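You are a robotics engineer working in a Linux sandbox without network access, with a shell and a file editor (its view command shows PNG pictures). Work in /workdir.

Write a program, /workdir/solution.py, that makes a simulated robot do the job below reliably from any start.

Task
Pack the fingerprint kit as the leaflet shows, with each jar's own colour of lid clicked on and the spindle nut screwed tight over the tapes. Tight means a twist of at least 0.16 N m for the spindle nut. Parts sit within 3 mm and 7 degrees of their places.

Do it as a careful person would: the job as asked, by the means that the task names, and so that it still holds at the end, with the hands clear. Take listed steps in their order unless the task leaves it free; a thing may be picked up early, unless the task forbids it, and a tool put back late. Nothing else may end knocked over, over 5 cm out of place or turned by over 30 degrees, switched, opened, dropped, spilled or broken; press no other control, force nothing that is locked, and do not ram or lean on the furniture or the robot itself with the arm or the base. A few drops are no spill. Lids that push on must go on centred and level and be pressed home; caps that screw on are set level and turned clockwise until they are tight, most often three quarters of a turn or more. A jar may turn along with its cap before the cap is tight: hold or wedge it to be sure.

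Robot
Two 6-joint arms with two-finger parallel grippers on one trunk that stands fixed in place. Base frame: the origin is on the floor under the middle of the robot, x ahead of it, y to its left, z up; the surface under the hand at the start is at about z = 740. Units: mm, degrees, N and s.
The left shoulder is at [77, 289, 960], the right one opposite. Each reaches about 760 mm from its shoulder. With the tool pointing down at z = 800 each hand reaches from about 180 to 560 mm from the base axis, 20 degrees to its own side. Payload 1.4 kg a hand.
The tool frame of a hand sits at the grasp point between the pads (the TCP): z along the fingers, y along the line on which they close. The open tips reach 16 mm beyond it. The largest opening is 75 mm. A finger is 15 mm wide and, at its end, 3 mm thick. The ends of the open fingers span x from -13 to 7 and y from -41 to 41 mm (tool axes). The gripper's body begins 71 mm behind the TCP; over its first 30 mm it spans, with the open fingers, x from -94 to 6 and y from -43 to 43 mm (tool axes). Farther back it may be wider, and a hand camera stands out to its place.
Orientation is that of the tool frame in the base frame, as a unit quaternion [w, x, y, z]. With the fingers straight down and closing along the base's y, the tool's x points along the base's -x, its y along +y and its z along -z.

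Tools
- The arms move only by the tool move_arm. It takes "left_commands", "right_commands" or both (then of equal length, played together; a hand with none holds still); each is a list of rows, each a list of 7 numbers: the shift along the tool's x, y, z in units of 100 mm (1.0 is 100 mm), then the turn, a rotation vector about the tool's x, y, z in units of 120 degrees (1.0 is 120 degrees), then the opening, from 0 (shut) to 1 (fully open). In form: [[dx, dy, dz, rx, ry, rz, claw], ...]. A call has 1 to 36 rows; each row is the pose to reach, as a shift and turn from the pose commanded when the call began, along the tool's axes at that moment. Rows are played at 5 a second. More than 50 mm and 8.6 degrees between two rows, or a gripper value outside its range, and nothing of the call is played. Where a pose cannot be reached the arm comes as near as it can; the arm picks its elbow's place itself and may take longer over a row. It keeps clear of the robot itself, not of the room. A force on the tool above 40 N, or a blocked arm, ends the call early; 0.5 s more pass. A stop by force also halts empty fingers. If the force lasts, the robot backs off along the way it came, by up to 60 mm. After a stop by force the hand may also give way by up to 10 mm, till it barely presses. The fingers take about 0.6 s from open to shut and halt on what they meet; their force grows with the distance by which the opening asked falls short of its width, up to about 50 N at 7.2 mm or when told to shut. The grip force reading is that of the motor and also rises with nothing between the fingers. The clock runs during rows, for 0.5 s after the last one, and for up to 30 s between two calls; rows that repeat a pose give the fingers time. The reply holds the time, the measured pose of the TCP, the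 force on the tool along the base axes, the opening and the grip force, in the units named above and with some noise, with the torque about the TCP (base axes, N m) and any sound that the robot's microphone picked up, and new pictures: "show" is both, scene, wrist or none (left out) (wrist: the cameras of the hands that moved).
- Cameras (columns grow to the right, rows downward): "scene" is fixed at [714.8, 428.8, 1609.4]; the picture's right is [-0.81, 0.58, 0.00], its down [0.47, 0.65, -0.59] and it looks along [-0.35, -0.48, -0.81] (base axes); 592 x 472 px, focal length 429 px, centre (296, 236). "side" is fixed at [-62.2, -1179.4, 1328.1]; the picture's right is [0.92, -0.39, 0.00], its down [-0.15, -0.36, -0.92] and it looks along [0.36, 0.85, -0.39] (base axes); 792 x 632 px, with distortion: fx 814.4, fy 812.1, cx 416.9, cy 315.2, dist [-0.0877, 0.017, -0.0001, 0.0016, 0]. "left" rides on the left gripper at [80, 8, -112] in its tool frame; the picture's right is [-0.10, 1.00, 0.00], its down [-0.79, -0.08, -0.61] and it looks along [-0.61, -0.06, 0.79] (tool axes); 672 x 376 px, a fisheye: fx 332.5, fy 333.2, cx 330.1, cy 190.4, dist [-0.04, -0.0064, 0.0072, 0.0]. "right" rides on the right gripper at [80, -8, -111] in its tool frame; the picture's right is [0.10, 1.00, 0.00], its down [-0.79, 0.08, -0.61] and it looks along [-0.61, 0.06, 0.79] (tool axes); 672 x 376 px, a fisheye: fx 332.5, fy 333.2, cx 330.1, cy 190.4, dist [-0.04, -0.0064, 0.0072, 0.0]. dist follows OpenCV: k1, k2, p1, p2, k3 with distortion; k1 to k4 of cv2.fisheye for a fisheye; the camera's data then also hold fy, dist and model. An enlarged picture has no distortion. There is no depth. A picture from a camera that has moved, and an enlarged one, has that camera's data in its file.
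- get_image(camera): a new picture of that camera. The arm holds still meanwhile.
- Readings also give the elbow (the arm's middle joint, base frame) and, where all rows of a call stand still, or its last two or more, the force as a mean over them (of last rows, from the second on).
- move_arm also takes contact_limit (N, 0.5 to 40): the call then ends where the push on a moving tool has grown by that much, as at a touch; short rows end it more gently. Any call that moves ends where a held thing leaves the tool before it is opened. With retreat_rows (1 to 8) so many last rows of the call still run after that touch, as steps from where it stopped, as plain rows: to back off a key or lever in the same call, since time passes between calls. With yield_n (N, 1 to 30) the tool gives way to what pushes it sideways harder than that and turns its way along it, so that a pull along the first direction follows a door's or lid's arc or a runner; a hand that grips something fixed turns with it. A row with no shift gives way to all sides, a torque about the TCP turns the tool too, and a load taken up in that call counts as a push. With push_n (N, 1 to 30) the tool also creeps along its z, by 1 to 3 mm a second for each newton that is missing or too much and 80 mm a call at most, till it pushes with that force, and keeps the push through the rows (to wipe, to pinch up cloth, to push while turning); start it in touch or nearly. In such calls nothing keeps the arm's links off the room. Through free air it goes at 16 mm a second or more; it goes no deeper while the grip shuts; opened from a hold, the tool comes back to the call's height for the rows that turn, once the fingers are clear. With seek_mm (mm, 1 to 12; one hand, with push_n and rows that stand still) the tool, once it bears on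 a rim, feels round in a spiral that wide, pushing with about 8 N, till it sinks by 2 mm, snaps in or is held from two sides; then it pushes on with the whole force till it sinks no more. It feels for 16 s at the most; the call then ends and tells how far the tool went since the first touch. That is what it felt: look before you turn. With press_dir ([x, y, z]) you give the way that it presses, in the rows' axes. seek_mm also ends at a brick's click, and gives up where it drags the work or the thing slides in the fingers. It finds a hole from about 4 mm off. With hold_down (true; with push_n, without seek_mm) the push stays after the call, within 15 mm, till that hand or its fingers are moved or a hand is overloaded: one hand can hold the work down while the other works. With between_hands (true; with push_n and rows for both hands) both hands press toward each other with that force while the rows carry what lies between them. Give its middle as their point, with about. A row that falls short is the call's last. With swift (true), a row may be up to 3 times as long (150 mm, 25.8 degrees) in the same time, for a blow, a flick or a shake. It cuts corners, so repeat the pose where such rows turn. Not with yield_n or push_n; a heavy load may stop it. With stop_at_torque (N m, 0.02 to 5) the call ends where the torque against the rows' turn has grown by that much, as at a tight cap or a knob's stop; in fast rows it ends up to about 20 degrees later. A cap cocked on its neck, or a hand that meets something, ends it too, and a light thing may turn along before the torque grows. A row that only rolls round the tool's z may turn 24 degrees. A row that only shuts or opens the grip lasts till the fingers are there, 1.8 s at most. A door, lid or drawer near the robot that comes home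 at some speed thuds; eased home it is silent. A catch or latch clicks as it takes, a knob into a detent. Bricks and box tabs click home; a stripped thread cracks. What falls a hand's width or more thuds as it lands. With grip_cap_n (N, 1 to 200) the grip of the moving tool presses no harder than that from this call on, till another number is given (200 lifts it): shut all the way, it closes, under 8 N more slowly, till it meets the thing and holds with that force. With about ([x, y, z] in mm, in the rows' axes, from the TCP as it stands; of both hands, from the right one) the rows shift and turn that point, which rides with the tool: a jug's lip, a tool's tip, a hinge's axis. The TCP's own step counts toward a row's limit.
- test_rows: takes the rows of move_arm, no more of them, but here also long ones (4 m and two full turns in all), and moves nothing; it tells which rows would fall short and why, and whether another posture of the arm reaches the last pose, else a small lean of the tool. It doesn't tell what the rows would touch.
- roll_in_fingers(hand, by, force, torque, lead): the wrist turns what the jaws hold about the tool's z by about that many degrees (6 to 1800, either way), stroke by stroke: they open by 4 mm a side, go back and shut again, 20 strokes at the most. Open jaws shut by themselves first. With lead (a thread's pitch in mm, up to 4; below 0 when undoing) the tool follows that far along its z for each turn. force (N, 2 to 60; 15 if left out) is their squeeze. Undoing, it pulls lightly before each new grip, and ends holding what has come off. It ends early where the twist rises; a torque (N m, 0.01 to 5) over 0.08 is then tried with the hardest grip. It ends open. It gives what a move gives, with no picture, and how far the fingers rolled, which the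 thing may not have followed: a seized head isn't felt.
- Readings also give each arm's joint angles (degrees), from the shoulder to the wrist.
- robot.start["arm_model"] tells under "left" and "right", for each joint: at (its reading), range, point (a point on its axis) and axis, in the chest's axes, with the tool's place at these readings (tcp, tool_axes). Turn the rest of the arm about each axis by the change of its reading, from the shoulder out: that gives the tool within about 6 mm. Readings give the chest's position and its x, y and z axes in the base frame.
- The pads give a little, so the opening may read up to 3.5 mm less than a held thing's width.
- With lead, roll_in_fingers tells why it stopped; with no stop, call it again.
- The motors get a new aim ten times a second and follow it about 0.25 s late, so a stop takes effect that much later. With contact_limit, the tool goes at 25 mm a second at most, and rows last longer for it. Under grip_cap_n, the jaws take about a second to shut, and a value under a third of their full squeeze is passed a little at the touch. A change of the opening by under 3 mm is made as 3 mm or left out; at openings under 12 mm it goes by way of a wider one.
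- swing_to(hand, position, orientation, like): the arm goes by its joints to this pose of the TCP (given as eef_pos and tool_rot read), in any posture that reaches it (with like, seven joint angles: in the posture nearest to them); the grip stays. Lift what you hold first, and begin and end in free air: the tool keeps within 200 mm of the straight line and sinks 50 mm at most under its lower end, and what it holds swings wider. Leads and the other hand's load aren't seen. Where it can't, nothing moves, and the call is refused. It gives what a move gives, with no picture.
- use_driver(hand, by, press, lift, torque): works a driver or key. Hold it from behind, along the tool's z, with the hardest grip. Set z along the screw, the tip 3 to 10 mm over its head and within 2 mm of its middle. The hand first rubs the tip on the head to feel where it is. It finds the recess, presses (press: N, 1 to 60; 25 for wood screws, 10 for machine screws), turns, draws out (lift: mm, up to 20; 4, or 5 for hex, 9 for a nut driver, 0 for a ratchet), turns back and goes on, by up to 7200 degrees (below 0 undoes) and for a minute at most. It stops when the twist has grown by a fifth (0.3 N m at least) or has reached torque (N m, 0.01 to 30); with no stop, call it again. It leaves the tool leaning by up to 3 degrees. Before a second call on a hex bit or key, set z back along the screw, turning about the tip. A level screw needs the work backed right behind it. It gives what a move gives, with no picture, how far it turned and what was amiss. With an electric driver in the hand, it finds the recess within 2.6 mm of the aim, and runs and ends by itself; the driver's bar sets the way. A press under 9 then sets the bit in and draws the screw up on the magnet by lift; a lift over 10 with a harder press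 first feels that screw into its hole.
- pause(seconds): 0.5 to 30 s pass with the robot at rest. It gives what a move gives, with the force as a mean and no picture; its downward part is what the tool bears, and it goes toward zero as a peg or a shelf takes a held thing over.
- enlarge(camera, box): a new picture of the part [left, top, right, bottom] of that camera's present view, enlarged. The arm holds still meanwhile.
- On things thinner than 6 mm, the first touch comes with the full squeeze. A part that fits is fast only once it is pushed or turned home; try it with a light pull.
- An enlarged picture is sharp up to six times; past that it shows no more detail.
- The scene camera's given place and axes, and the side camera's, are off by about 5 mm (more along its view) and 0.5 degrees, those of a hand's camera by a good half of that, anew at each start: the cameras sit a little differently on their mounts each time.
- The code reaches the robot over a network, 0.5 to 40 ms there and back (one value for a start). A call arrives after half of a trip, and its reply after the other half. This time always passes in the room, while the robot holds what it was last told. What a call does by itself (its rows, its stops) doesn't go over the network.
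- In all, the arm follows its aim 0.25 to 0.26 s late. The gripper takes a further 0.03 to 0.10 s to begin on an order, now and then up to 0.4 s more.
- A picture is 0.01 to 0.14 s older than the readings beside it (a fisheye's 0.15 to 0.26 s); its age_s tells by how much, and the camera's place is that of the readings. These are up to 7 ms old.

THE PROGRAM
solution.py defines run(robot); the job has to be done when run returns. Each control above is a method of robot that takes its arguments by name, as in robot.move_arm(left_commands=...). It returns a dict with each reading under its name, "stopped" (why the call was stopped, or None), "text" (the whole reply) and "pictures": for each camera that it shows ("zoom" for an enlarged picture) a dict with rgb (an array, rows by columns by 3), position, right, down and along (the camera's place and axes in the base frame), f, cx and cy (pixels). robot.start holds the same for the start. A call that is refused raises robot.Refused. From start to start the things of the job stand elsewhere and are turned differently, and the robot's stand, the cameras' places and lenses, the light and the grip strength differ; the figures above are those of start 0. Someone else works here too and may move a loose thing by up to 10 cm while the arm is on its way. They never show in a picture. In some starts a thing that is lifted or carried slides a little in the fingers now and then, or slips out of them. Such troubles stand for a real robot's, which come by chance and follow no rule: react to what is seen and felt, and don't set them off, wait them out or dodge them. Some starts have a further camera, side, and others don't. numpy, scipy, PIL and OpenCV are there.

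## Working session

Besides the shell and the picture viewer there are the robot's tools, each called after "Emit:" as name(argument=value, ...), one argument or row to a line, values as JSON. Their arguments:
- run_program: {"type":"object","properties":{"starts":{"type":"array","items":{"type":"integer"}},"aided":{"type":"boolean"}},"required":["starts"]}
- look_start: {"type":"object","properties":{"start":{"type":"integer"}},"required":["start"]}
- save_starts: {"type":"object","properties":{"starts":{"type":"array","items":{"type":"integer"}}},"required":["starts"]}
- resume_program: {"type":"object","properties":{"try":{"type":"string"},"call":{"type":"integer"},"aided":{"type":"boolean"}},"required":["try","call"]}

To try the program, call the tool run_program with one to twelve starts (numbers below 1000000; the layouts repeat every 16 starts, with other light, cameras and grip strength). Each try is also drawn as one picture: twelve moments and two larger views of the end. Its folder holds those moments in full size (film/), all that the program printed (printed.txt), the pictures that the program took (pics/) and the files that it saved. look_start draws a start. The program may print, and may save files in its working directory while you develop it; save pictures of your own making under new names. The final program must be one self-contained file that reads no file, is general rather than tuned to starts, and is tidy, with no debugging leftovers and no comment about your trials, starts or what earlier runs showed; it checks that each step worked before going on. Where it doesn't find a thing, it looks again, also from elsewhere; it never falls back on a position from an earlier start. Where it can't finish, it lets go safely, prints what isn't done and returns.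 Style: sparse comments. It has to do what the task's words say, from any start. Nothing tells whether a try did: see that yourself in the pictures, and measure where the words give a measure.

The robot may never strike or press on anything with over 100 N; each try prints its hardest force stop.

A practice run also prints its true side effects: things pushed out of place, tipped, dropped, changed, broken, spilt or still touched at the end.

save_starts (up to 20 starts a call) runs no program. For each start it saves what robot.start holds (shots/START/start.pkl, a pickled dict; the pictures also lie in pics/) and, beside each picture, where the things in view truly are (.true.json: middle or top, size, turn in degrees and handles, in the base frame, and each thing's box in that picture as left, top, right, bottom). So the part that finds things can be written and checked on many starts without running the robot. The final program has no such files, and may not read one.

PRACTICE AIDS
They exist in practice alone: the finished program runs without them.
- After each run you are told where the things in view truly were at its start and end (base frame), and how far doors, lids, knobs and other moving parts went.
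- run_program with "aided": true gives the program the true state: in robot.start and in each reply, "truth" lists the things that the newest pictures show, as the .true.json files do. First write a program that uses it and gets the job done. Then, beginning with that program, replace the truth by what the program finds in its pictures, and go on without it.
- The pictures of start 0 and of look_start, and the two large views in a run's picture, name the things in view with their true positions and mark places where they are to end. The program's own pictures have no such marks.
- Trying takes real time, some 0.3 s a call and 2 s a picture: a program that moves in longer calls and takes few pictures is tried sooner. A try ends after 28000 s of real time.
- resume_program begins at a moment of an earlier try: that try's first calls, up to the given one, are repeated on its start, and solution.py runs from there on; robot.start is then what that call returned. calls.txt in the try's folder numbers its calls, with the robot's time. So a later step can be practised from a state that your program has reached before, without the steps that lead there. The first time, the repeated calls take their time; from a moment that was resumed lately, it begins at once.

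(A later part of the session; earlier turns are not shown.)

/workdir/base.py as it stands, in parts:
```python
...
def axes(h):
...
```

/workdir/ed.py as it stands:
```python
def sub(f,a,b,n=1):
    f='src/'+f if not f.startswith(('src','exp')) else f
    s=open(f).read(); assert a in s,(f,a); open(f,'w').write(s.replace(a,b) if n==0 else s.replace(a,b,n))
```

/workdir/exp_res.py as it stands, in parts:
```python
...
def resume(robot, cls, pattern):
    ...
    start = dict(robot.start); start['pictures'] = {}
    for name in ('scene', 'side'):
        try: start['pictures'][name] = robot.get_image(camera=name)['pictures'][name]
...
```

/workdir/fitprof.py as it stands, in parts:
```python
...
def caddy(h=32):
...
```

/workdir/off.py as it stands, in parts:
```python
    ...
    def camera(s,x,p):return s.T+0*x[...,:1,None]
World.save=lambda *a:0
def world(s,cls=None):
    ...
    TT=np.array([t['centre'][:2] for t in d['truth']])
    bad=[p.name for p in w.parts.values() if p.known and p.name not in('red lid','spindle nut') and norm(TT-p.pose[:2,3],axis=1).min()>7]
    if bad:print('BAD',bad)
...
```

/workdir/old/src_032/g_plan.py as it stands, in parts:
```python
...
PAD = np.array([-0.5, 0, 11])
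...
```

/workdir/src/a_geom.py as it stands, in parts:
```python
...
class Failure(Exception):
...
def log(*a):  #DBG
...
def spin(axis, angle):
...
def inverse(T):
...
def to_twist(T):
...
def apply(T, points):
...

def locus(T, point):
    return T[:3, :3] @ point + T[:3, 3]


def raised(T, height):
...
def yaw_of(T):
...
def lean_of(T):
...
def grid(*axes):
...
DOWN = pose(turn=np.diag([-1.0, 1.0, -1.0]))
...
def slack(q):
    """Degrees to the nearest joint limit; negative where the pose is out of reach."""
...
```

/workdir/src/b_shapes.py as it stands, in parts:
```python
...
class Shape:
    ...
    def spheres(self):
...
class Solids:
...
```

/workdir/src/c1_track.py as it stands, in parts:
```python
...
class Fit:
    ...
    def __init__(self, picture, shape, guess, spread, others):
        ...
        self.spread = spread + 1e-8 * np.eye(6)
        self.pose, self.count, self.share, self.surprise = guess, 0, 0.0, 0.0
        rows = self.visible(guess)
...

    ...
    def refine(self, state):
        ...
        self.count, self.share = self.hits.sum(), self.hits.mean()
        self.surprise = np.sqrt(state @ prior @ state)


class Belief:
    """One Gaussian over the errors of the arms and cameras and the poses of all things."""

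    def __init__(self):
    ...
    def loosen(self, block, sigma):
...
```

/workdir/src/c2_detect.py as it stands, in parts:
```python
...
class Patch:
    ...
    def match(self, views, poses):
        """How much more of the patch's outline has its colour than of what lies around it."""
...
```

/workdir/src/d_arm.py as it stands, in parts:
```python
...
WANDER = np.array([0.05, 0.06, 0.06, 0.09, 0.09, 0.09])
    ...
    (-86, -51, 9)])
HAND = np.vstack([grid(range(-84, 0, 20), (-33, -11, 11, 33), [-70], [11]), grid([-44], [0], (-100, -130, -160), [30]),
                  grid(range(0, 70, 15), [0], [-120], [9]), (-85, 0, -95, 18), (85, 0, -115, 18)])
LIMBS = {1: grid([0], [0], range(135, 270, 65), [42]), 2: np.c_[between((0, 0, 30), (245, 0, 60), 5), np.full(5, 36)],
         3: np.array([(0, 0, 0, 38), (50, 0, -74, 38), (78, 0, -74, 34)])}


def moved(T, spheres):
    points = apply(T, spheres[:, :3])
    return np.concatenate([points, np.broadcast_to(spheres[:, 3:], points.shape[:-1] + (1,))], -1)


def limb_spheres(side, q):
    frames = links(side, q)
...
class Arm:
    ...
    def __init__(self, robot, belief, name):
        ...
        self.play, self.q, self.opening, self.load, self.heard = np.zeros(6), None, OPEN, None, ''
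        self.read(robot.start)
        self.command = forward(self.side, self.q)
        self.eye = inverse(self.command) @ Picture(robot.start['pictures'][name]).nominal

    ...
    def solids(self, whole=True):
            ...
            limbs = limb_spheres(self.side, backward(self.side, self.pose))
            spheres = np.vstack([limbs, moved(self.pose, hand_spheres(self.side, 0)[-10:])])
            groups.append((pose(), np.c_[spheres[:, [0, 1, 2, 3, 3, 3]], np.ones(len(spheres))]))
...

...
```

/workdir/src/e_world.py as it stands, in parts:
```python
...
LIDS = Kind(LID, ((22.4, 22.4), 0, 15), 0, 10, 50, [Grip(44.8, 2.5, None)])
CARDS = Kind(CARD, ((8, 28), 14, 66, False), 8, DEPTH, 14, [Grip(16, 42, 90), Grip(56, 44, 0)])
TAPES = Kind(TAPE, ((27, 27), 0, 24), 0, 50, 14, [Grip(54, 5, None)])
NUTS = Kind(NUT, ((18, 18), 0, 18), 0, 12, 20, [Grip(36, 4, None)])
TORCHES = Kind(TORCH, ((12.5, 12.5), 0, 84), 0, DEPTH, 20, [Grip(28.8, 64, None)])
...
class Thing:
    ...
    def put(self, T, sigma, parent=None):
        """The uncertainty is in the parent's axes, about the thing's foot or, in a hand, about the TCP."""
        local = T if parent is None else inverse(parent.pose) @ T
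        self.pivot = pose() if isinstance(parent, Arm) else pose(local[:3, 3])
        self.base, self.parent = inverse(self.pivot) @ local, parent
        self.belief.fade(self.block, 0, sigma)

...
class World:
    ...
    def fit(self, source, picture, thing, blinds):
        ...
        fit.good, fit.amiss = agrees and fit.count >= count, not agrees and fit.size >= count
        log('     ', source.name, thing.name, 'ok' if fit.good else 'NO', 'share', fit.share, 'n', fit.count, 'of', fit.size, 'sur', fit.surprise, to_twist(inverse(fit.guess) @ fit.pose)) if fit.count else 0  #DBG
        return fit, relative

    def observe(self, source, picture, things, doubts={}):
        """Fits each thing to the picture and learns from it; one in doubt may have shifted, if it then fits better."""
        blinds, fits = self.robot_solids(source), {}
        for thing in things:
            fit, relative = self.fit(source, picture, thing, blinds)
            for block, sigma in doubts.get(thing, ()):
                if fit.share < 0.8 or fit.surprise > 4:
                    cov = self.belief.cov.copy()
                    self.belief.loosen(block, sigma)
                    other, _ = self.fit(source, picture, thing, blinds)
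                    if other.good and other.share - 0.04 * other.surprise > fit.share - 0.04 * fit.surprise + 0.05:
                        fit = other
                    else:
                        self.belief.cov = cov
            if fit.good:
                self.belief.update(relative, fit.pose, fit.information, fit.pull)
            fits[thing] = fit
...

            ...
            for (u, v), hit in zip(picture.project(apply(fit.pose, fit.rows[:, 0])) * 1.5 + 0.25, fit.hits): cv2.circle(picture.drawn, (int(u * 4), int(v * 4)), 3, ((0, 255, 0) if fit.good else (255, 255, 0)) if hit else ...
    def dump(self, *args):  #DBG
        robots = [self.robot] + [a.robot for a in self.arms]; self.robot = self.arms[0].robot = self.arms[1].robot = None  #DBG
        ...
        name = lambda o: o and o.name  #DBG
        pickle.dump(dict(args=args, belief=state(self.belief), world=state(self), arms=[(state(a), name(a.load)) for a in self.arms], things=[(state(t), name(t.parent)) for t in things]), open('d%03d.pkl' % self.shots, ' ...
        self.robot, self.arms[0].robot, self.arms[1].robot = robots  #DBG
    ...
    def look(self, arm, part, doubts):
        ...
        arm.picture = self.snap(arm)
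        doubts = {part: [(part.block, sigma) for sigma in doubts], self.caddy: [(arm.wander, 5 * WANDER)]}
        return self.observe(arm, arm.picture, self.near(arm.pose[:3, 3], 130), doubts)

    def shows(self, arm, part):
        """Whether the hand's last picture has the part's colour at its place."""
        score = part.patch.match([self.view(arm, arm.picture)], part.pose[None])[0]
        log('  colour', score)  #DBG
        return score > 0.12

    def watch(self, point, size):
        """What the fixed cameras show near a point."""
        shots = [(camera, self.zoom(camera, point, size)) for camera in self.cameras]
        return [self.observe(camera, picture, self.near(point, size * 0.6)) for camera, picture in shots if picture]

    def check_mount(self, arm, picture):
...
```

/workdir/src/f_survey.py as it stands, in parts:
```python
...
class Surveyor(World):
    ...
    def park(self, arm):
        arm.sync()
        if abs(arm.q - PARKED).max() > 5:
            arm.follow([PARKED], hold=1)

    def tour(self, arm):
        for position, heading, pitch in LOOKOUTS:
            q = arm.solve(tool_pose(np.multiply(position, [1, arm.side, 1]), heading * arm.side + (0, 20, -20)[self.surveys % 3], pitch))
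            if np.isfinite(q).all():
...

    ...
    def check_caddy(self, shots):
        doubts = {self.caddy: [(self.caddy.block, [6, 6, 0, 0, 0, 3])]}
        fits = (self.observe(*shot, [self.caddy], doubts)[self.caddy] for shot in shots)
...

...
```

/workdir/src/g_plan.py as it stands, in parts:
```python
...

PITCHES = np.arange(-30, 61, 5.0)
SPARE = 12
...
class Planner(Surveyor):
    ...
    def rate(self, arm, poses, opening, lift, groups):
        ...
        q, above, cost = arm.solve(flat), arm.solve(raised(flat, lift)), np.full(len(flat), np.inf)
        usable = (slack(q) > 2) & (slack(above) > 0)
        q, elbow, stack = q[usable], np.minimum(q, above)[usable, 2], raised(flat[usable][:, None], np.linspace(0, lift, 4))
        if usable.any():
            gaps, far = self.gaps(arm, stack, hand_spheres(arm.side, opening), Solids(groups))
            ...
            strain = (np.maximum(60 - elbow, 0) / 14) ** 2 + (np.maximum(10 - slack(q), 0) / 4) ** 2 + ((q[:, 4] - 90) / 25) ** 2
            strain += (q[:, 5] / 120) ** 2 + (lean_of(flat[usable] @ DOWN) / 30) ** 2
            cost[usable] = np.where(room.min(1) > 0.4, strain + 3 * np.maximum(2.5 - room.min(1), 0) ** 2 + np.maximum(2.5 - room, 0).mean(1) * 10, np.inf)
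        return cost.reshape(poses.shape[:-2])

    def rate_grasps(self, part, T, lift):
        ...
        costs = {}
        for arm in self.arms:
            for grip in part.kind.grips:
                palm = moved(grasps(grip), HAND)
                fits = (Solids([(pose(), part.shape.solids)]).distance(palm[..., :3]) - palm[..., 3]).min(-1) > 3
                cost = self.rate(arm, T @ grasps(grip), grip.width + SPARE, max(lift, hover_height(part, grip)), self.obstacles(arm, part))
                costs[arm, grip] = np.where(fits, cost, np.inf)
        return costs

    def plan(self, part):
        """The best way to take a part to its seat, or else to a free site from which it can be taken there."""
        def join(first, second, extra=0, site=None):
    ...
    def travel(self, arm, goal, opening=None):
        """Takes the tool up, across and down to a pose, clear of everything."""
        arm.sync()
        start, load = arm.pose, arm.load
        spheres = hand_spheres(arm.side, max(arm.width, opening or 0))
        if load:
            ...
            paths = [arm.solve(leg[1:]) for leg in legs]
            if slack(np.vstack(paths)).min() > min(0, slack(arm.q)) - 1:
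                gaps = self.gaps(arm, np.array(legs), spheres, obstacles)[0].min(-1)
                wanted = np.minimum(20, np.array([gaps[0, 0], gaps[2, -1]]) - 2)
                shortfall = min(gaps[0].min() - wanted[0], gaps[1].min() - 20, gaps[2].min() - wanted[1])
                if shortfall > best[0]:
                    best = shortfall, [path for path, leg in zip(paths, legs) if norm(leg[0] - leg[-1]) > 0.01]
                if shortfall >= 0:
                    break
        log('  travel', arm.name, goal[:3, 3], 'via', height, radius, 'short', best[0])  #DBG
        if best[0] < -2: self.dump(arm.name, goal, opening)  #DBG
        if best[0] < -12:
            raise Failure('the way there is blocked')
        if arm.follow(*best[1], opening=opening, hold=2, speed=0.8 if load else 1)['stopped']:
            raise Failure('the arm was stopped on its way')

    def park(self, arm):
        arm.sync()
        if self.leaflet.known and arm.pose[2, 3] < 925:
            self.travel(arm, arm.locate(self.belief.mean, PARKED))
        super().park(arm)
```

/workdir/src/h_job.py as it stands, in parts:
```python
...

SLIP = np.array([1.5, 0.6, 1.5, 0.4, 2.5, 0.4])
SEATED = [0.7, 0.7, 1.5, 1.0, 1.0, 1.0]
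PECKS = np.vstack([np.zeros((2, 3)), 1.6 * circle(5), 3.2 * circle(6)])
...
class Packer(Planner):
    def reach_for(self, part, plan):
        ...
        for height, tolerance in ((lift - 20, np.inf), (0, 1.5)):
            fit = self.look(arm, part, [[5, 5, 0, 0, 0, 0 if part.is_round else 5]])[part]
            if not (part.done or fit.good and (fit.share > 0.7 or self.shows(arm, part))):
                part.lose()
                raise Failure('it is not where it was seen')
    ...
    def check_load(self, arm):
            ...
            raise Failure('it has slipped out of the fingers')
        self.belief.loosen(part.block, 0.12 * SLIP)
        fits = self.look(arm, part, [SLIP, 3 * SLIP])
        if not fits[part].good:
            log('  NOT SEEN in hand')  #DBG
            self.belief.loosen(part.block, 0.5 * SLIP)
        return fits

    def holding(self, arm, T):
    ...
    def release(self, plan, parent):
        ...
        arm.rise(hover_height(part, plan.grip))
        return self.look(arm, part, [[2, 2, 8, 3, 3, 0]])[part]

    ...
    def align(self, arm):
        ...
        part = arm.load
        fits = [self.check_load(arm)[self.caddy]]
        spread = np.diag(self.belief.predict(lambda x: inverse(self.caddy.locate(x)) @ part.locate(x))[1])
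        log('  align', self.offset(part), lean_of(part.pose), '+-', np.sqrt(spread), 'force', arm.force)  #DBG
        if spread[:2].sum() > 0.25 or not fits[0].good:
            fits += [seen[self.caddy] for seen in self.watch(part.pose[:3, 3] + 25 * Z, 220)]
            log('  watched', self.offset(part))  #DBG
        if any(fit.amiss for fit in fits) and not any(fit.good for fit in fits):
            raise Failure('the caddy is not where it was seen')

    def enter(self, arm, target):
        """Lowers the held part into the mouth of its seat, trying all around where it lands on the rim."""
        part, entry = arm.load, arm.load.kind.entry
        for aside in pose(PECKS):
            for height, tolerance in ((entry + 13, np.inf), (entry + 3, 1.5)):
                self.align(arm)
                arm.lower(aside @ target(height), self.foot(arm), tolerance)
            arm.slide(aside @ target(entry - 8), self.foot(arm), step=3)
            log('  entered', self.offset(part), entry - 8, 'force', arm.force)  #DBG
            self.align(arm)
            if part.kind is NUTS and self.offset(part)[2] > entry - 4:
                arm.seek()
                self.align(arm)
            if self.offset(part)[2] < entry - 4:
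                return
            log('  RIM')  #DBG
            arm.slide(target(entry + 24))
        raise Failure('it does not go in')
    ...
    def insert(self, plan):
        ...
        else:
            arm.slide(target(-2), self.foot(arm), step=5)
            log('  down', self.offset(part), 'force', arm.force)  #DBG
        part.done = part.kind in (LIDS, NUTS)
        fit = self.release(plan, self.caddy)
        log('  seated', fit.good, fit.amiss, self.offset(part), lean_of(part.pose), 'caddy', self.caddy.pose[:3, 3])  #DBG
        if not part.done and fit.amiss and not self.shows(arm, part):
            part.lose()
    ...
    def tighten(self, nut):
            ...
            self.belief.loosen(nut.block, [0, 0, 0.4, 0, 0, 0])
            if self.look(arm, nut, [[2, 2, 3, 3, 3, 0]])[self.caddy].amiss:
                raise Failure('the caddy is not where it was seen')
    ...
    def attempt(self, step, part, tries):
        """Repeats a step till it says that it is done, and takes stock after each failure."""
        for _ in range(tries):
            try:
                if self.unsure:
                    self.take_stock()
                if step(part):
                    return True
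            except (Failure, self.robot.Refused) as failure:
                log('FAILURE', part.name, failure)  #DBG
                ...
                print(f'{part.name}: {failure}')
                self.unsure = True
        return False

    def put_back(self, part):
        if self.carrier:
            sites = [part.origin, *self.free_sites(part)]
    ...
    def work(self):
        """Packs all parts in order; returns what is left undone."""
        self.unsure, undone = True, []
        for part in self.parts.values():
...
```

```bash
cd /workdir && cat > /tmp/p2.py <<'P'
from ed import sub
sub('g_plan.py', """        usable = (slack(q) > 2) & (slack(above) > 0)
        q, elbow, stack = q[usable], np.minimum(q, above)[usable, 2], raised(flat[usable][:, None], np.linspace(0, lift, 4))
""", """        usable = (arm.leeway(q) > 2) & (arm.leeway(above) > 0)
        heights = np.r_[np.linspace(0, lift, 4), lift + 25, lift + 50]
        q, elbow, stack = q[usable], np.minimum(q, above)[usable, 2], raised(flat[usable][:, None], heights)
""")
sub('g_plan.py', """(lean_of(flat[usable] @ DOWN) / 30) ** 2
""", """(lean_of(flat[usable] @ DOWN) / 30) ** 2
            for T in arm.snags:
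                strain += 8 * np.exp(-((to_twist(inverse(T) @ flat[usable]) / np.repeat([120, 25], 3)) ** 2).sum(1))
""")
sub('d_arm.py', """        self.read(robot.start)
""", """        self.snags = []  # tool poses near which something went wrong
        self.read(robot.start)
""")
sub('g_plan.py', "costs[arm, grip] = np.where(fits, cost, np.inf)", "costs[arm, grip] = np.where(fits, cost + 4 * part.kind.grips.index(grip), np.inf)")
sub('e_world.py', "[Grip(16, 42, 90), Grip(56, 44, 0)]", "[Grip(56, 44, 0), Grip(16, 42, 90)]")
sub('g_plan.py', """        arm.sync()
        start, load = arm.pose, arm.load
""", """        arm.sync()
        start, load, self.venture = arm.pose, arm.load, (arm, goal)
""")
sub('g_plan.py', """            if slack(np.vstack(paths)).min() > min(0, slack(arm.q)) - 1:
                gaps = self.gaps(arm, np.array(legs), spheres, obstacles)[0].min(-1)
                wanted = np.minimum(20, np.array([gaps[0, 0], gaps[2, -1]]) - 2)
                shortfall = min(gaps[0].min() - wanted[0], gaps[1].min() - 20, gaps[2].min() - wanted[1])
                if shortfall > best[0]:
                    best = shortfall, [path for path, leg in zip(paths, legs) if norm(leg[0] - leg[-1]) > 0.01]
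                if shortfall >= 0:
                    break
        log('  travel', arm.name, goal[:3, 3], 'via', height, radius, 'short', best[0])  #DBG
        if best[0] < -2: self.dump(arm.name, goal, opening)  #DBG
        if best[0] < -12:
            raise Failure('the way there is blocked')
        if arm.follow(*best[1], opening=opening, hold=2, speed=0.8 if load else 1)['stopped']:
            raise Failure('the arm was stopped on its way')

    def park(self, arm):
        arm.sync()
        if self.leaflet.known and arm.pose[2, 3] < 925:
""", """            if arm.leeway(np.vstack(paths)).min() > min(0, arm.leeway(arm.q)) - 1:
                gaps = self.gaps(arm, np.array(legs), spheres, obstacles)[0]
                at_ends = np.array([gaps[0, 0], np.full(gaps.shape[-1], 99), gaps[2, -1]])[:, None] - 2
                room = ((gaps - np.minimum(at_ends, 20)) / np.clip(at_ends - 1, 2, 19)).min() + 1
                if room > best[0]:
                    best = room, [path for path, leg in zip(paths, legs) if norm(leg[0] - leg[-1]) > 0.01]
                if room >= 1:
                    break
        log('  travel', arm.name, goal[:3, 3], 'via', height, radius, 'room', best[0])  #DBG
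        if best[0] < 0.4: self.dump(arm.name, goal, opening)  #DBG
        if best[0] < 0:
            raise Failure('the way there is blocked')
        if arm.follow(*best[1], opening=opening, hold=2, speed=0.8 if load else 1):
            raise Failure('the arm was stopped on its way')

    def park(self, arm):
        if self.leaflet.known and arm.pose[2, 3] < 925:
""")
sub('f_survey.py', """        arm.sync()
        if abs(arm.q - PARKED).max() > 5:
            arm.follow""", """        if abs(arm.q - PARKED).max() > 5:
            arm.sync()
            arm.follow""")
sub('f_survey.py', """    def tour(self, arm):
""", """    def tour(self, arm):
        arm.sync()
""")
P
python3 /tmp/p2.py; sed -n '/def travel/,$p' src/g_plan.py
```

```text
    def travel(self, arm, goal, opening=None):
        """Takes the tool up, across and down to a pose, clear of everything."""
        arm.sync()
        start, load, self.venture = arm.pose, arm.load, (arm, goal)
        spheres = hand_spheres(arm.side, max(arm.width, opening or 0))
        if load:
            spheres = np.vstack([spheres, moved(load.local(self.belief.mean), load.shape.spheres)])
        obstacles, best = Solids(self.obstacles(arm, load)), (-np.inf, None)
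        lowest = min(start[2, 3], goal[2, 3])
        for height, radius in grid(np.arange(lowest, 1120, 25), (800, 540, 440, 360)):
            tops = []
            for T in (start, goal):
                out = (T[:3, 3] - shoulder(arm.side)) * [1, 1, 0]
                tops.append(pose(max(height - T[2, 3], 0) * Z - unit(out) * max(norm(out) - radius, 0)) @ T)
            legs = [arc(arm.side, a, b) for a, b in zip([start, *tops], [*tops, goal])]
            paths = [arm.solve(leg[1:]) for leg in legs]
            if arm.leeway(np.vstack(paths)).min() > min(0, arm.leeway(arm.q)) - 1:
                gaps = self.gaps(arm, np.array(legs), spheres, obstacles)[0]
                at_ends = np.array([gaps[0, 0], np.full(gaps.shape[-1], 99), gaps[2, -1]])[:, None] - 2
                room = ((gaps - np.minimum(at_ends, 20)) / np.clip(at_ends - 1, 2, 19)).min() + 1
                if room > best[0]:
                    best = room, [path for path, leg in zip(paths, legs) if norm(leg[0] - leg[-1]) > 0.01]
                if room >= 1:
                    break
        log('  travel', arm.name, goal[:3, 3], 'via', height, radius, 'room', best[0])  #DBG
        if best[0] < 0.4: self.dump(arm.name, goal, opening)  #DBG
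        if best[0] < 0:
            raise Failure('the way there is blocked')
        if arm.follow(*best[1], opening=opening, hold=2, speed=0.8 if load else 1):
            raise Failure('the arm was stopped on its way')

    def park(self, arm):
        if self.leaflet.known and arm.pose[2, 3] < 925:
            self.travel(arm, arm.locate(self.belief.mean, PARKED))
        super().park(arm)
```

```bash
cd /workdir && cat > /tmp/p3.py <<'P'
from ed import sub
sub('g_plan.py', """                at_ends = np.array([gaps[0, 0], np.full(gaps.shape[-1], 99), gaps[2, -1]])[:, None] - 2
                room = ((gaps - np.minimum(at_ends, 20)) / np.clip(at_ends - 1, 2, 19)).min() + 1
""", """                wanted = np.minimum(20, np.array([gaps[0, 0], np.full(gaps.shape[-1], 99), gaps[2, -1]])[:, None] - 2)
                least = np.minimum(wanted, 0.3 * wanted) - 1
                room = ((gaps - least) / (wanted - least)).min()
""")
# ---- fits: score
sub('c1_track.py', """        self.surprise = np.sqrt(state @ prior @ state)
""", """        self.surprise = np.sqrt(state @ prior @ state)

    @property
    def score(self):
        return len(self.hits) * (self.share - 0.4)
""")
sub('c1_track.py', "self.pose, self.count, self.share, self.surprise = guess, 0, 0.0, 0.0", "self.pose, self.hits, self.count, self.share, self.surprise = guess, (), 0, 0.0, 0.0")
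sub('e_world.py', """        \"\"\"The uncertainty is in the parent's axes, about the thing's foot or, in a hand, about the TCP.\"\"\"
        local = T if parent is None else inverse(parent.pose) @ T
        self.pivot = pose() if isinstance(parent, Arm) else pose(local[:3, 3])
""", """        \"\"\"The uncertainty is about the thing's foot in the parent's axes or, in a hand, about the pads in upright axes.\"\"\"
        local = T if parent is None else inverse(parent.pose) @ T
        up = local[:3, 2]
        self.pivot = pose(PAD, np.c_[np.cross(Y, up), Y, up]) if isinstance(parent, Arm) else pose(local[:3, 3])
""")
sub('e_world.py', """        \"\"\"Fits each thing to the picture and learns from it; one in doubt may have shifted, if it then fits better.\"\"\"
        blinds, fits = self.robot_solids(source), {}
        for thing in things:
            fit, relative = self.fit(source, picture, thing, blinds)
            for block, sigma in doubts.get(thing, ()):
                if fit.share < 0.8 or fit.surprise > 4:
                    cov = self.belief.cov.copy()
                    self.belief.loosen(block, sigma)
                    other, _ = self.fit(source, picture, thing, blinds)
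                    if other.good and other.share - 0.04 * other.surprise > fit.share - 0.04 * fit.surprise + 0.05:
                        fit = other
                    else:
                        self.belief.cov = cov
            if fit.good:
""", """        \"\"\"Fits each thing to the picture and learns from it; a doubt is a way in which it may have shifted meanwhile.\"\"\"
        blinds, fits, belief = self.robot_solids(source), {}, self.belief
        for thing in things:
            if isinstance(thing.parent, Arm) and thing in doubts: self.dump(source.name, thing.name, picture.nominal, name='h%03d.pkl' % (self.shots + 1))  #DBG
            fit, relative = self.fit(source, picture, thing, blinds)
            merit = lambda other, weight=50 / max(fit.size, 30): weight * other.score - other.surprise ** 2 / 2
            before = belief.mean, belief.cov
            options = [(merit(fit) + 4, fit, before)]
            for block, shift, sigma in doubts.get(thing, ()) if fit.share < 0.8 or fit.surprise > 4 else ():
                belief.mean, belief.cov = (value.copy() for value in before)
                belief.mean[block] += shift
                belief.loosen(block, sigma)
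                other, _ = self.fit(source, picture, thing, blinds)
                options += [(merit(other), other, (belief.mean, belief.cov))] * int(other.good)
            _, fit, (belief.mean, belief.cov) = max(options, key=lambda option: option[0])
            if fit is not options[0][1]: log('    DOUBT', thing.name, source.name, 'share', options[0][1].share, fit.share, 'merit', options[0][0], _, to_twist(inverse(options[0][1].guess) @ fit.pose))  #DBG
            if fit.good:
""")
sub('e_world.py', "    def dump(self, *args):  #DBG", "    def dump(self, *args, name=None):  #DBG\n        file = name or 'd%03d.pkl' % self.shots  #DBG")
sub('e_world.py', "open('d%03d.pkl' % self.shots, 'wb'))", "open(file, 'wb'))")
sub('e_world.py', "if fit.count else 0  #DBG\n        return fit, relative", "if fit.count and not getattr(self, 'quiet', 0) else 0  #DBG\n        return fit, relative")
sub('e_world.py', "                other, _ = self.fit(source, picture, thing, blinds)\n", "                self.quiet = True  #DBG\n                other, _ = self.fit(source, picture, thing, blinds)\n                self.quiet = False  #DBG\n")
sub('e_world.py', """        doubts = {part: [(part.block, sigma) for sigma in doubts], self.caddy: [(arm.wander, 5 * WANDER)]}
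        return self.observe(arm, arm.picture, self.near(arm.pose[:3, 3], 130), doubts)
""", """        doubts = {part: [(part.block, *doubt) for doubt in doubts], self.caddy: [(arm.wander, 0, 5 * WANDER)]}
        return self.observe(arm, arm.picture, self.near(arm.pose[:3, 3], 130), doubts)
""")
sub('e_world.py', """    def shows(self, arm, part):
        \"\"\"Whether the hand's last picture has the part's colour at its place.\"\"\"
        score = part.patch.match([self.view(arm, arm.picture)], part.pose[None])[0]
        log('  colour', score)  #DBG
        return score > 0.12

    def watch(self, point, size):
        \"\"\"What the fixed cameras show near a point.\"\"\"
        shots = [(camera, self.zoom(camera, point, size)) for camera in self.cameras]
        return [self.observe(camera, picture, self.near(point, size * 0.6)) for camera, picture in shots if picture]
""", """    def misses(self, arm, part, fit):
        \"\"\"Whether edges and colour in the hand's last picture speak against the part being at its place.\"\"\"
        if fit.size < 20 or fit.good and fit.share > 0.7:
            return False
        colour = part.patch.match([self.view(arm, arm.picture)], part.pose[None])[0]
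        log('  colour', colour, 'share', fit.share, fit.size)  #DBG
        return fit.share + max(colour, 0) / 2 < 0.55

    def watch(self, part, doubts):
        \"\"\"What the fixed cameras show near a part.\"\"\"
        point, doubts = locus(part.pose, 25 * Z), {part: [(part.block, *doubt) for doubt in doubts]}
        shots = [(camera, self.zoom(camera, point, 220)) for camera in self.cameras]
        return [self.observe(camera, picture, self.near(point, 130), doubts) for camera, picture in shots if picture]
""")
sub('f_survey.py', "[(self.caddy.block, [6, 6, 0, 0, 0, 3])]", "[(self.caddy.block, 0, [6, 6, 0, 0, 0, 3])]")
# ---- job
sub('h_job.py', """SLIP = np.array([1.5, 0.6, 1.5, 0.4, 2.5, 0.4])
""", """CREEP = np.array([0.18, 0.07, 0.18, 0.05, 0.3, 0.05])
SLIPS = [(np.eye(6)[2] * drop, [0.5, 0.2, 1.5, 0.2, 1, 0.2]) for drop in range(-16, 9, 4)] + [(0, 10 * CREEP), (0, 25 * CREEP)]
""")
sub('h_job.py', """            fit = self.look(arm, part, [[5, 5, 0, 0, 0, 0 if part.is_round else 5]])[part]
            if not (part.done or fit.good and (fit.share > 0.7 or self.shows(arm, part))):
""", """            fit = self.look(arm, part, [(0, [5, 5, 0, 0, 0, 0 if part.is_round else 5])])[part]
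            if not part.done and self.misses(arm, part, fit):
""")
sub('h_job.py', """        self.belief.loosen(part.block, 0.12 * SLIP)
        fits = self.look(arm, part, [SLIP, 3 * SLIP])
        if not fits[part].good:
            log('  NOT SEEN in hand')  #DBG
            self.belief.loosen(part.block, 0.5 * SLIP)
        return fits
""", """        self.belief.loosen(part.block, CREEP)
        return self.look(arm, part, SLIPS)
""")
sub('h_job.py', "return self.look(arm, part, [[2, 2, 8, 3, 3, 0]])[part]", "return self.look(arm, part, [(0, [2, 2, 8, 3, 3, 0])])[part]")
sub('h_job.py', "self.look(arm, nut, [[2, 2, 3, 3, 3, 0]])", "self.look(arm, nut, [(0, [2, 2, 3, 3, 3, 0])])")
sub('h_job.py', """        fits = [self.check_load(arm)[self.caddy]]
        spread =""", """        seen = [self.check_load(arm)]
        if not seen[0][part].good: log('  NOT SEEN in hand')  #DBG
        spread =""")
sub('h_job.py', """        if spread[:2].sum() > 0.25 or not fits[0].good:
            fits += [seen[self.caddy] for seen in self.watch(part.pose[:3, 3] + 25 * Z, 220)]
            log('  watched', self.offset(part))  #DBG
        if any(fit.amiss for fit in fits) and not any(fit.good for fit in fits):
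""", """        if spread[:2].sum() > 0.25 or not (seen[0][part].good and seen[0][self.caddy].good):
            seen += self.watch(part, SLIPS)
            log('  watched', self.offset(part), lean_of(part.pose))  #DBG
        fits = [fits[self.caddy] for fits in seen]
        if any(fit.amiss for fit in fits) and not any(fit.size >= 20 and fit.share > 0.58 for fit in fits):
""")
sub('h_job.py', """    def enter(self, arm, target):
        \"\"\"Lowers the held part into the mouth of its seat, trying all around where it lands on the rim.\"\"\"
        part, entry = arm.load, arm.load.kind.entry
        for aside in pose(PECKS):
            for height, tolerance in ((entry + 13, np.inf), (entry + 3, 1.5)):
                self.align(arm)
                arm.lower(aside @ target(height), self.foot(arm), tolerance)
            arm.slide(aside @ target(entry - 8), self.foot(arm), step=3)
            log('  entered', self.offset(part), entry - 8, 'force', arm.force)  #DBG
            self.align(arm)
            if part.kind is NUTS and self.offset(part)[2] > entry - 4:
                arm.seek()
                self.align(arm)
            if self.offset(part)[2] < entry - 4:
                return
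            log('  RIM')  #DBG
""", """    def sinks(self, arm, T, height):
        \"\"\"Lowers the held part; returns whether it is then in its seat and below that height.\"\"\"
        part = arm.load
        arm.slide(T, self.foot(arm), step=4)
        log('  entered', self.offset(part), height - 4, 'force', arm.force)  #DBG
        self.align(arm)
        if part.kind is NUTS and self.offset(part)[2] > height:
            arm.seek()
            self.align(arm)
        return self.offset(part)[2] < height and norm(self.offset(part)[:2]) < 3.5 and lean_of(part.pose) < 5

    def enter(self, arm, target):
        \"\"\"Lowers the held part into its seat, trying all around where it lands on the rim.\"\"\"
        part, entry = arm.load, arm.load.kind.entry
        depths = [entry - 8] if part.kind in (LIDS, NUTS) else [entry - 8, -1]
        for aside in pose(PECKS):
            for height, tolerance in ((entry + 13, np.inf), (entry + 3, 1.5)):
                self.align(arm)
                arm.lower(aside @ target(height), self.foot(arm), tolerance)
            if all(self.sinks(arm, aside @ target(depth), depth + 4) for depth in depths):
                return
            log('  RIM')  #DBG
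""")
sub('h_job.py', """        else:
            arm.slide(target(-2), self.foot(arm), step=5)
            log('  down', self.offset(part), 'force', arm.force)  #DBG
""", "")
sub('h_job.py', "if not part.done and fit.amiss and not self.shows(arm, part):", "if not part.done and fit.amiss and self.misses(arm, part, fit):")
sub('h_job.py', """        for _ in range(tries):
            try:
                if self.unsure:
                    self.take_stock()
                if step(part):
                    return True
""", """        for arm in self.arms:
            arm.snags.clear()
        for _ in range(tries):
            try:
                if self.unsure:
                    self.take_stock()
                self.venture = None
                if step(part):
                    return True
""")
sub('h_job.py', """                self.unsure = True
        return False
""", """                self.unsure = True
                if self.venture:
                    self.venture[0].snags.append(self.venture[1])
        return False
""")
sub('h_job.py', "self.unsure, undone = True, []", "self.unsure, self.venture, undone = True, None, []")
P
python3 /tmp/p3.py; ./mk.sh src/[a-h]*.py; cat surv.py | head -30
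```

```text
import sys,pickle,glob
sys.path.insert(0,'src')
from e_world import *
np.set_printoptions(suppress=True,precision=2,linewidth=200)
def load(s):
    return pickle.load(open(glob.glob(f'runs/01[12]_start{96+s}/survey.pkl')[0],'rb'))
```

```bash
cd /workdir && sed -i "s/for name in ('scene', 'side'):/for name in ('scene', 'side', 'left', 'right'):/" exp_res.py && sed -i 's/^World.save=lambda \*a:0/World.save=lambda *a:0\nimport e_world,f_survey,g_plan,h_job\nfor m in (e_world,f_survey,g_plan,h_job): m.log=lambda *a:0/' off.py && (timeout 570 python3 off.py 0 1 2 3 4 5 6 7 > /tmp/o1.txt 2>&1 & timeout 570 python3 off.py 8 9 10 11 12 13 14 15 > /tmp/o2.txt 2>&1; wait); cat /tmp/o1.txt /tmp/o2.txt
```

```text
0  bjar:L-0/8 wjar:L-5/8 rjar:L15/8 blid:L-0/9 wlid:L5/10 rlid:L20/11 wcar:R5/2 bcar:R10/3 ibox:R20/4 ltap:R25/8 utap:R25/7 snut:L25/6 tor:R15/2 lou:R10/2 obru:L-0/0 ibru:L-0/0 wan:L-5/0 15s
1  bjar:L35/11 wjar:L20/9 rjar:L-5/8 blid:L45/16 wlid:L20/11 rlid:L10/10 wcar:R30/14 bcar:R30/14 ibox:R30/15 ltap:R-5/5 utap:R-0/3 snut:R10/5 tor:R-15/3 lou:R5/1 obru:L50/10 ibru:L40/8 wan:L35/6 12s
2  bjar:L-5/7 wjar:L-10/8 rjar:R-0/7 blid:L40/14 wlid:L15/10 rlid:R35/15 wcar:R-5/4 bcar:R-10/5 ibox:R-5/3 ltap:R35/8 utap:R10/3 snut:R10/5 tor:R25/4 lou:R10/3 obru:L25/3 ibru:L30/5 wan:L40/9 12s
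3  bjar:L-10/7 wjar:L-5/8 rjar:L-5/8 blid:L-5/10 wlid:L-5/9 rlid:R-5/9 wcar:R-5/2 bcar:R-5/2 ibox:R-5/2 ltap:R-5/5 utap:R-5/3 snut:R35/8 tor:R-5/0 lou:R-5/2 obru:L5/0 ibru:L-0/1 wan:L-5/1 15s
4  bjar:R-5/8 wjar:L30/11 rjar:L-20/9 blid:R5/9 wlid:L35/13 rlid:R15/10 wcar:R25/7 bcar:R35/10 ibox:R40/12 ltap:R15/6 utap:R15/4 snut:R15/5 tor:R-0/1 lou:R10/3 obru:L45/8 ibru:L35/6 wan:L25/4 13s
5  bjar:R50/16 wjar:L45/14 rjar:L45/14 blid:L50/20 wlid:R35/13 rlid:L35/14 wcar:R50/21 bcar:R-0/24>L30/14 ibox:R-5/23>L25/13 ltap:R40/9 utap:L15/4 snut:R50/17 tor:R25/4 lou:R35/8 obru:L45/9 ibru:L40/7 wan:L35/6 16s
BAD ['upper tape']
6  bjar:L-5/8 wjar:L-5/8 rjar:L-5/7 blid:L-10/11 wlid:L-5/10 rlid:R-10/10 wcar:R-10/1 bcar:R-5/2 ibox:R-5/2 ltap:R-15/6 utap:R-5/3 snut:R-5/4 tor:R-5/1 lou:R15/3 obru:L-0/0 ibru:L-0/0 wan:L-5/1 14s
7  bjar:L40/13 wjar:L30/11 rjar:L-10/9 blid:R-5/10 wlid:L30/13 rlid:L35/13 wcar:R-0/1 bcar:R5/2 ibox:R20/4 ltap:R-5/5 utap:R-0/3 snut:R5/4 tor:R35/6 lou:R10/2 obru:L40/8 ibru:L35/6 wan:L25/4 14s
8  bjar:L30/10 wjar:L15/8 rjar:L-0/8 blid:L30/12 wlid:L-5/11 rlid:L-0/9 wcar:R-5/1 bcar:R-0/1 ibox:R5/2 ltap:R5/5 utap:R-10/4 snut:R-5/4 tor:R-10/0 lou:R-5/6 obru:L35/6 ibru:L25/4 wan:L-5/2 14s
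9  bjar:L30/11 wjar:L35/11 rjar:L-5/7 blid:L-10/9 wlid:L-5/9 rlid:L45/17 wcar:R-5/3 bcar:R-10/5 ibox:R-0/3 ltap:R-5/5 utap:R-5/3 snut:R25/6 tor:R-5/1 lou:R30/7 obru:L25/3 ibru:L20/3 wan:L20/3 14s
10  bjar:L-5/8 wjar:L-0/8 rjar:L-5/8 blid:L15/10 wlid:L10/10 rlid:L20/11 wcar:R20/6 bcar:R15/4 ibox:R10/3 ltap:R-5/5 utap:R-0/3 snut:L-5/4 tor:L15/2 lou:R5/2 obru:L30/5 ibru:L25/3 wan:L-5/1 14s
11  bjar:R5/8 wjar:L10/8 rjar:L-5/8 blid:L20/11 wlid:L10/10 rlid:L-0/9 wcar:R25/6 bcar:R35/9 ibox:R40/11 ltap:R-20/8 utap:R25/5 snut:R-20/8 tor:R-0/2 lou:R10/2 obru:L-10/2 ibru:L-5/1 wan:L-10/1 15s
12  bjar:L40/13 wjar:L20/9 rjar:L30/10 blid:L15/10 wlid:L20/11 rlid:R15/11 wcar:R-5/2 bcar:R-0/2 ibox:R-0/2 ltap:R15/6 utap:R15/4 snut:R15/5 tor:R-15/3 lou:R15/3 obru:L35/6 ibru:L40/7 wan:L50/11 11s
BAD ['black cards']
13  bjar:L-5/8 wjar:L-5/8 rjar:L-5/8 blid:L50/20 wlid:L10/10 rlid:L40/17 wcar:R20/5 bcar:R10/4 ibox:R5/3 ltap:R25/7 utap:R25/5 snut:FAIL tor:R45/9 lou:L35/7 obru:L30/4 ibru:L30/4 wan:L35/7 14s
14  bjar:L25/10 wjar:L-5/7 rjar:L-5/8 blid:L-5/9 wlid:L35/13 rlid:L10/10 wcar:R-5/1 bcar:R-0/2 ibox:R-5/2 ltap:R-5/5 utap:R-5/3 snut:R-5/4 tor:R25/4 lou:R15/3 obru:L10/1 ibru:L15/1 wan:L15/2 14s
15  bjar:L-5/8 wjar:L-5/8 rjar:L45/14 blid:L20/11 wlid:L-5/9 rlid:R-5/9 wcar:R-5/1 bcar:R5/2 ibox:R-5/2 ltap:R-5/5 utap:R-5/3 snut:R-10/7 tor:R-0/1 lou:R-0/2 obru:L5/0 ibru:L-0/1 wan:L-5/1 14s
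```

```bash
cd /workdir && cat > t20.py <<'P'
from off import *
w=world(13)
for t in w.things(): print(t.name,t.pose[:3,3],yaw_of(t.pose).round(0))
nut=w.parts['spindle nut']
for p in w.parts.values():
    if p is nut: break
    p.put(w.caddy.pose@p.seat,[.1]*6)
for arm in w.arms:
    g=nut.kind.grips[0];P=nut.pose@grasps(g)
    q=arm.solve(P);a=arm.solve(raised(P,hover_height(nut,g)))
    ok=(slack(q)>2)&(slack(a)>0)
    print(arm.name,[(PITCHES[i],12*j) for i,j in zip(*np.nonzero(ok))])
    if ok.any():
        gaps,far=w.gaps(arm,P[ok],hand_spheres(arm.side,48),Solids(w.obstacles(arm,nut)));print(gaps.min(1),q[ok])
src=w.rate_grasps(nut,nut.pose,0)
print({k[0].name:v.min(1) for k,v in src.items()})
seat=w.rate_grasps(nut,w.caddy.pose@nut.seat,37)
print({k[0].name:v.min(1) for k,v in seat.items()})
print(w.free_sites(nut)[:,:2,3])
P
python3 t20.py 2>&1 | cut -c1-260 | head -70
```

```text
BAD ['black cards']
caddy [529.  61. 774.] -98.0
black jar [454.08 287.13 740.  ] 0.0
white jar [366.96 242.71 740.  ] 0.0
red jar [372.08 358.88 740.  ] 0.0
black lid [728.67 479.47 740.  ] 0.0
white lid [476.67 447.73 740.  ] 0.0
red lid [689.47 311.47 740.  ] 0.0
white cards [ 544.33 -245.17  748.  ] 90.0
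black cards [ 550.83 -295.    748.  ] 90.0
ink box [ 540.   -195.33  748.  ] 94.0
lower tape [ 339. -314.  740.] 0.0
upper tape [366.  -84.5 740. ] 0.0
spindle nut [691.5 100.  740. ] 0.0
torch [ 390.62 -382.5   740.  ] 0.0
loupe [ 385.92 -205.17  740.  ] 0.0
outer brush [561. 398. 746.] 0.0
inner brush [558. 294. 746.] 0.0
wand [558.5 347.  746. ] 0.0
brush rack [559.17 346.33 740.  ] 88.0
card rack [ 545.06 -245.17  740.  ] 96.0
leaflet [743.29 -65.11 743.73] -5.0
left [(np.float64(45.0), np.int64(0)), (np.float64(45.0), np.int64(324)), (np.float64(45.0), np.int64(336)), (np.float64(45.0), np.int64(348)), (np.float64(50.0), np.int64(0)), (np.float64(50.0), np.int64(12)), (np.float64(50.0), np.int64(312)), (np.float64(50
[-11.5  -11.5  -11.5  -11.5  -24.54 -24.54 -23.27 -24.54 -24.54 -24.54 -32.25 -32.25 -32.25  -3.75 -22.77 -32.25 -32.25 -32.25 -18.97 -18.97 -18.97 -17.03 -18.97 -18.97 -18.97 -18.97] [[ 20.46  76.88  40.05  19.77 104.16  15.03]
 [ 14.61  77.18  39.5   20.13  74.76 -15.3 ]
 [ 16.53  74.49  45.36  15.17  84.49  -5.09]
 [ 18.53  74.41  45.52  15.06  94.42   4.85]
 [ 20.94  72.06  53.14   6.57 105.77  14.1 ]
 [ 22.96  76.69  42.71  16.17 115.94  24.51]
 [ 12.12  77.19  41.78  16.78  62.98 -24.78]
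 [ 14.12  72.29  52.73   6.84  73.13 -14.29]
 [ 16.36  70.29  57.29   2.42  83.93  -4.71]
 [ 18.69  70.22  57.42   2.34  94.95   4.56]
 [ 21.41  69.54  62.11  -4.89 107.31  12.98]
 [ 23.7   73.27  53.27   4.13 118.49  22.74]
 [ 25.56  81.92  33.87  21.38 128.52  34.32]
 [  9.54  82.98  31.82  22.66  50.43 -34.65]
 [ 11.38  73.68  52.53   4.61  60.41 -22.92]
 [ 13.64  69.76  61.74  -4.66  71.57 -13.08]
 [ 16.19  68.05  65.85  -8.91  83.4   -4.27]
 [ 18.85  67.98  65.97  -8.98  95.46   4.21]
 [ 21.87  68.43  68.83 -15.55 108.76  11.68]
 [ 24.41  71.67  60.73  -6.82 120.91  20.63]
 [ 26.45  78.32  44.99   8.91 131.88  31.64]
 [  8.65  79.06  43.62   9.79  47.06 -31.86]
 [ 10.67  72.05  60.06  -6.43  57.99 -20.7 ]
 [ 13.17  68.64  68.48 -15.36  70.11 -11.68]
 [ 16.03  67.1   72.35 -19.5   82.91  -3.77]
 [ 19.    67.03  72.47 -19.56  95.94   3.8 ]]
right []
{'left': array([inf, inf, inf, inf, inf, inf, inf, inf, inf, inf, inf, inf, inf, inf, inf, inf, inf, inf, inf]), 'right': array([inf, inf, inf, inf, inf, inf, inf, inf, inf, inf, inf, inf, inf, inf, inf, inf, inf, inf, inf])}
{'left': array([ inf,  inf,  inf,  inf,  inf,  inf,  inf,  inf,  inf,  inf,  inf,  inf,  inf,  inf, 4.18, 4.47, 5.1 , 5.81, 6.65]), 'right': array([4.45, 4.16, 4.51,  inf,  inf,  inf,  inf,  inf,  inf,  inf,  inf, 2.2 , 2.42, 2.92, 3.46, 4.03, 4.62, 5.27, 5.92
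[[ 340.   30.]
 [ 310.  120.]
 [ 370.  180.]
 [ 370.  -90.]
 [ 400.   90.]
 [ 310.  330.]
 [ 430. -300.]
 [ 340.  420.]]
```

Emit:
look_start(
  start=13,
)

```text
clock: 0.0
left_eef_pos: [318.6, 236.2, 969.4]
left_tool_rot: [0.004, 0.004, 1.0, 0.003]
left_force: [-1.1, 0.5, -0.8]
left_ft_torque: [0.02, -0.03, 0.03]
left_gripper_width: 75.0
left_gripper_force: 0.0
left_joint angles: [12.2, 7.9, 0.0, 98.5, 73.3, 90.4, 11.7]
left_elbow: [115.1, 288.0, 1222.0]
right_eef_pos: [280.5, -431.9, 993.8]
right_tool_rot: [-0.001, 0.006, 1.0, -0.004]
right_force: [0.0, 0.0, 0.3]
right_ft_torque: [-0.01, 0.04, 0.01]
right_gripper_width: 75.0
right_gripper_force: 0.1
right_joint angles: [-26.3, 5.2, 0.0, 96.1, 78.7, 90.4, -25.7]
right_elbow: [99.1, -318.8, 1223.2]
chest position: [-0.1, -0.2, 960.0]
chest axes: [[1.0, -0.0004, 0.0], [0.0004, 1.0, 0.0], [0.0, 0.0, 1.0]]
pictures: runs/037_start13/pics/000_scene.png, runs/037_start13/pics/000_right.png, runs/037_start13/pics/000_left.png, runs/037_start13/pics/000_side.png
```

View /workdir/runs/037_start13/pics/000_side.png

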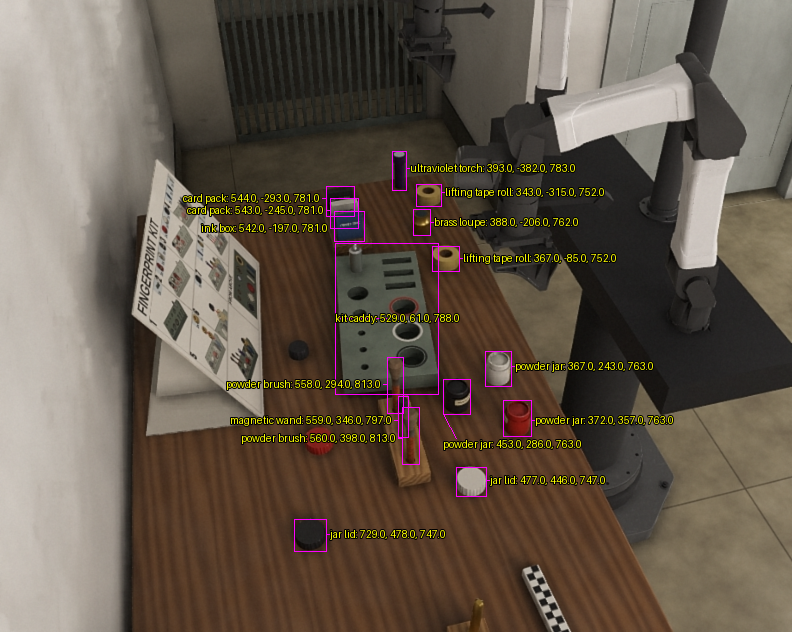

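```bash
cd /workdir
cat > /tmp/p4.py <<'P'
from ed import sub
sub('d_arm.py', """HAND = np.vstack([grid(range(-84, 0, 20), (-33, -11, 11, 33), [-70], [11]), grid([-44], [0], (-100, -130, -160), [30]),
                  grid(range(0, 70, 15), [0], [-120], [9]), (-85, 0, -95, 18), (85, 0, -115, 18)])
""", """HAND = np.vstack([grid(range(-84, 0, 20), (-33, -11, 11, 33), [-70], [11]), grid([-44], [0], (-100, -130, -160), [30]),
                  (-85, 0, -95, 18), grid(range(0, 70, 15), [0], [-120], [9]),
                  moved(pose((85, 0, -115)) @ spin(Y, -37), grid(*[(-5.5, 5.5)] * 3, [7]))])
""")
s=open('src/d_arm.py').read()
m='''def moved(T, spheres):
    points = apply(T, spheres[:, :3])
    return np.concatenate([points, np.broadcast_to(spheres[:, 3:], points.shape[:-1] + (1,))], -1)


'''
assert m in s; open('src/d_arm.py','w').write(s.replace(m,''))
sub('a_geom.py', "def locus(T, point):", m+"def locus(T, point):")
sub('d_arm.py', "hand_spheres(self.side, 0)[-10:]", "hand_spheres(self.side, 0)[-17:]")
sub('e_world.py', "[Grip(36, 4, None)]", "[Grip(36, 4, None), Grip(36, 9, None)]")
sub('g_plan.py', "PITCHES = np.arange(-30, 61, 5.0)", "PITCHES = np.r_[-30:30:5, 30:61:2.5]")
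sub('g_plan.py', "np.where(room.min(1) > 0.4, strain + 3 * np.maximum(2.5 - room.min(1), 0) ** 2 +", "np.where(room.min(1) > 0, strain + 3 * np.maximum(2.5 - room.min(1), 0) ** 2 +")
P
python3 /tmp/p4.py; python3 off.py 13 5 6; python3 t20.py 2>&1 | tail -12 | cut -c1-300
```

```text
BAD ['black cards']
13  bjar:L-5/8 wjar:L-5/8 rjar:L-5/8 blid:L53/19 wlid:L10/9 rlid:L40/16 wcar:R20/5 bcar:R10/4 ibox:R5/3 ltap:R25/7 utap:R25/5 snut:L42/29 tor:R42/8 lou:L35/7 obru:L30/4 ibru:L30/4 wan:L38/7 26s
5  bjar:R53/16 wjar:L42/13 rjar:L42/14 blid:L53/20 wlid:R33/13 rlid:L38/14 wcar:R50/21 bcar:R-0/24>L30/14 ibox:R-5/23>L25/13 ltap:R40/9 utap:L15/4 snut:R50/16 tor:R25/4 lou:R33/7 obru:L48/9 ibru:L40/7 wan:L35/6 21s
BAD ['upper tape']
6  bjar:L-5/8 wjar:L-5/8 rjar:L-5/7 blid:L-5/10 wlid:L-5/9 rlid:R-10/9 wcar:R-10/1 bcar:R-5/2 ibox:R-5/2 ltap:R-10/5 utap:R-5/3 snut:R-5/4 tor:R-5/1 lou:R15/3 obru:L-0/0 ibru:L-0/0 wan:L-5/1 21s
 [ 19.    67.03  72.47 -19.56  95.94   3.8 ]]
right []
{'left': array([  inf,   inf,   inf,   inf,   inf,   inf,   inf,   inf,   inf,   inf,   inf,   inf,   inf,   inf,   inf,   inf,   inf, 20.96,   inf,   inf,   inf,   inf, 32.19,   inf,   inf]), 'right': array([inf, inf, inf, inf, inf, inf, inf, inf, inf, inf, inf, inf, inf, inf, inf, inf, inf, inf, i
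{'left': array([  inf,   inf,   inf,   inf,   inf,   inf,   inf,   inf,   inf,   inf,   inf,   inf,   inf,   inf,   inf,  8.77,  8.08,  8.08,  8.38,  8.69,  9.01,  9.33,  9.66, 10.01, 10.43]), 'right': array([8.36, 8.07, 8.42,  inf,  inf,  inf,  inf,  inf,  inf,  inf,  inf, 6.1 , 6.32, 6.57, 6.83, 7
[[ 340.   30.]
 [ 310.  120.]
 [ 370.  180.]
 [ 370.  -90.]
 [ 400.   90.]
 [ 310.  330.]
 [ 430. -300.]
 [ 340.  420.]]
```

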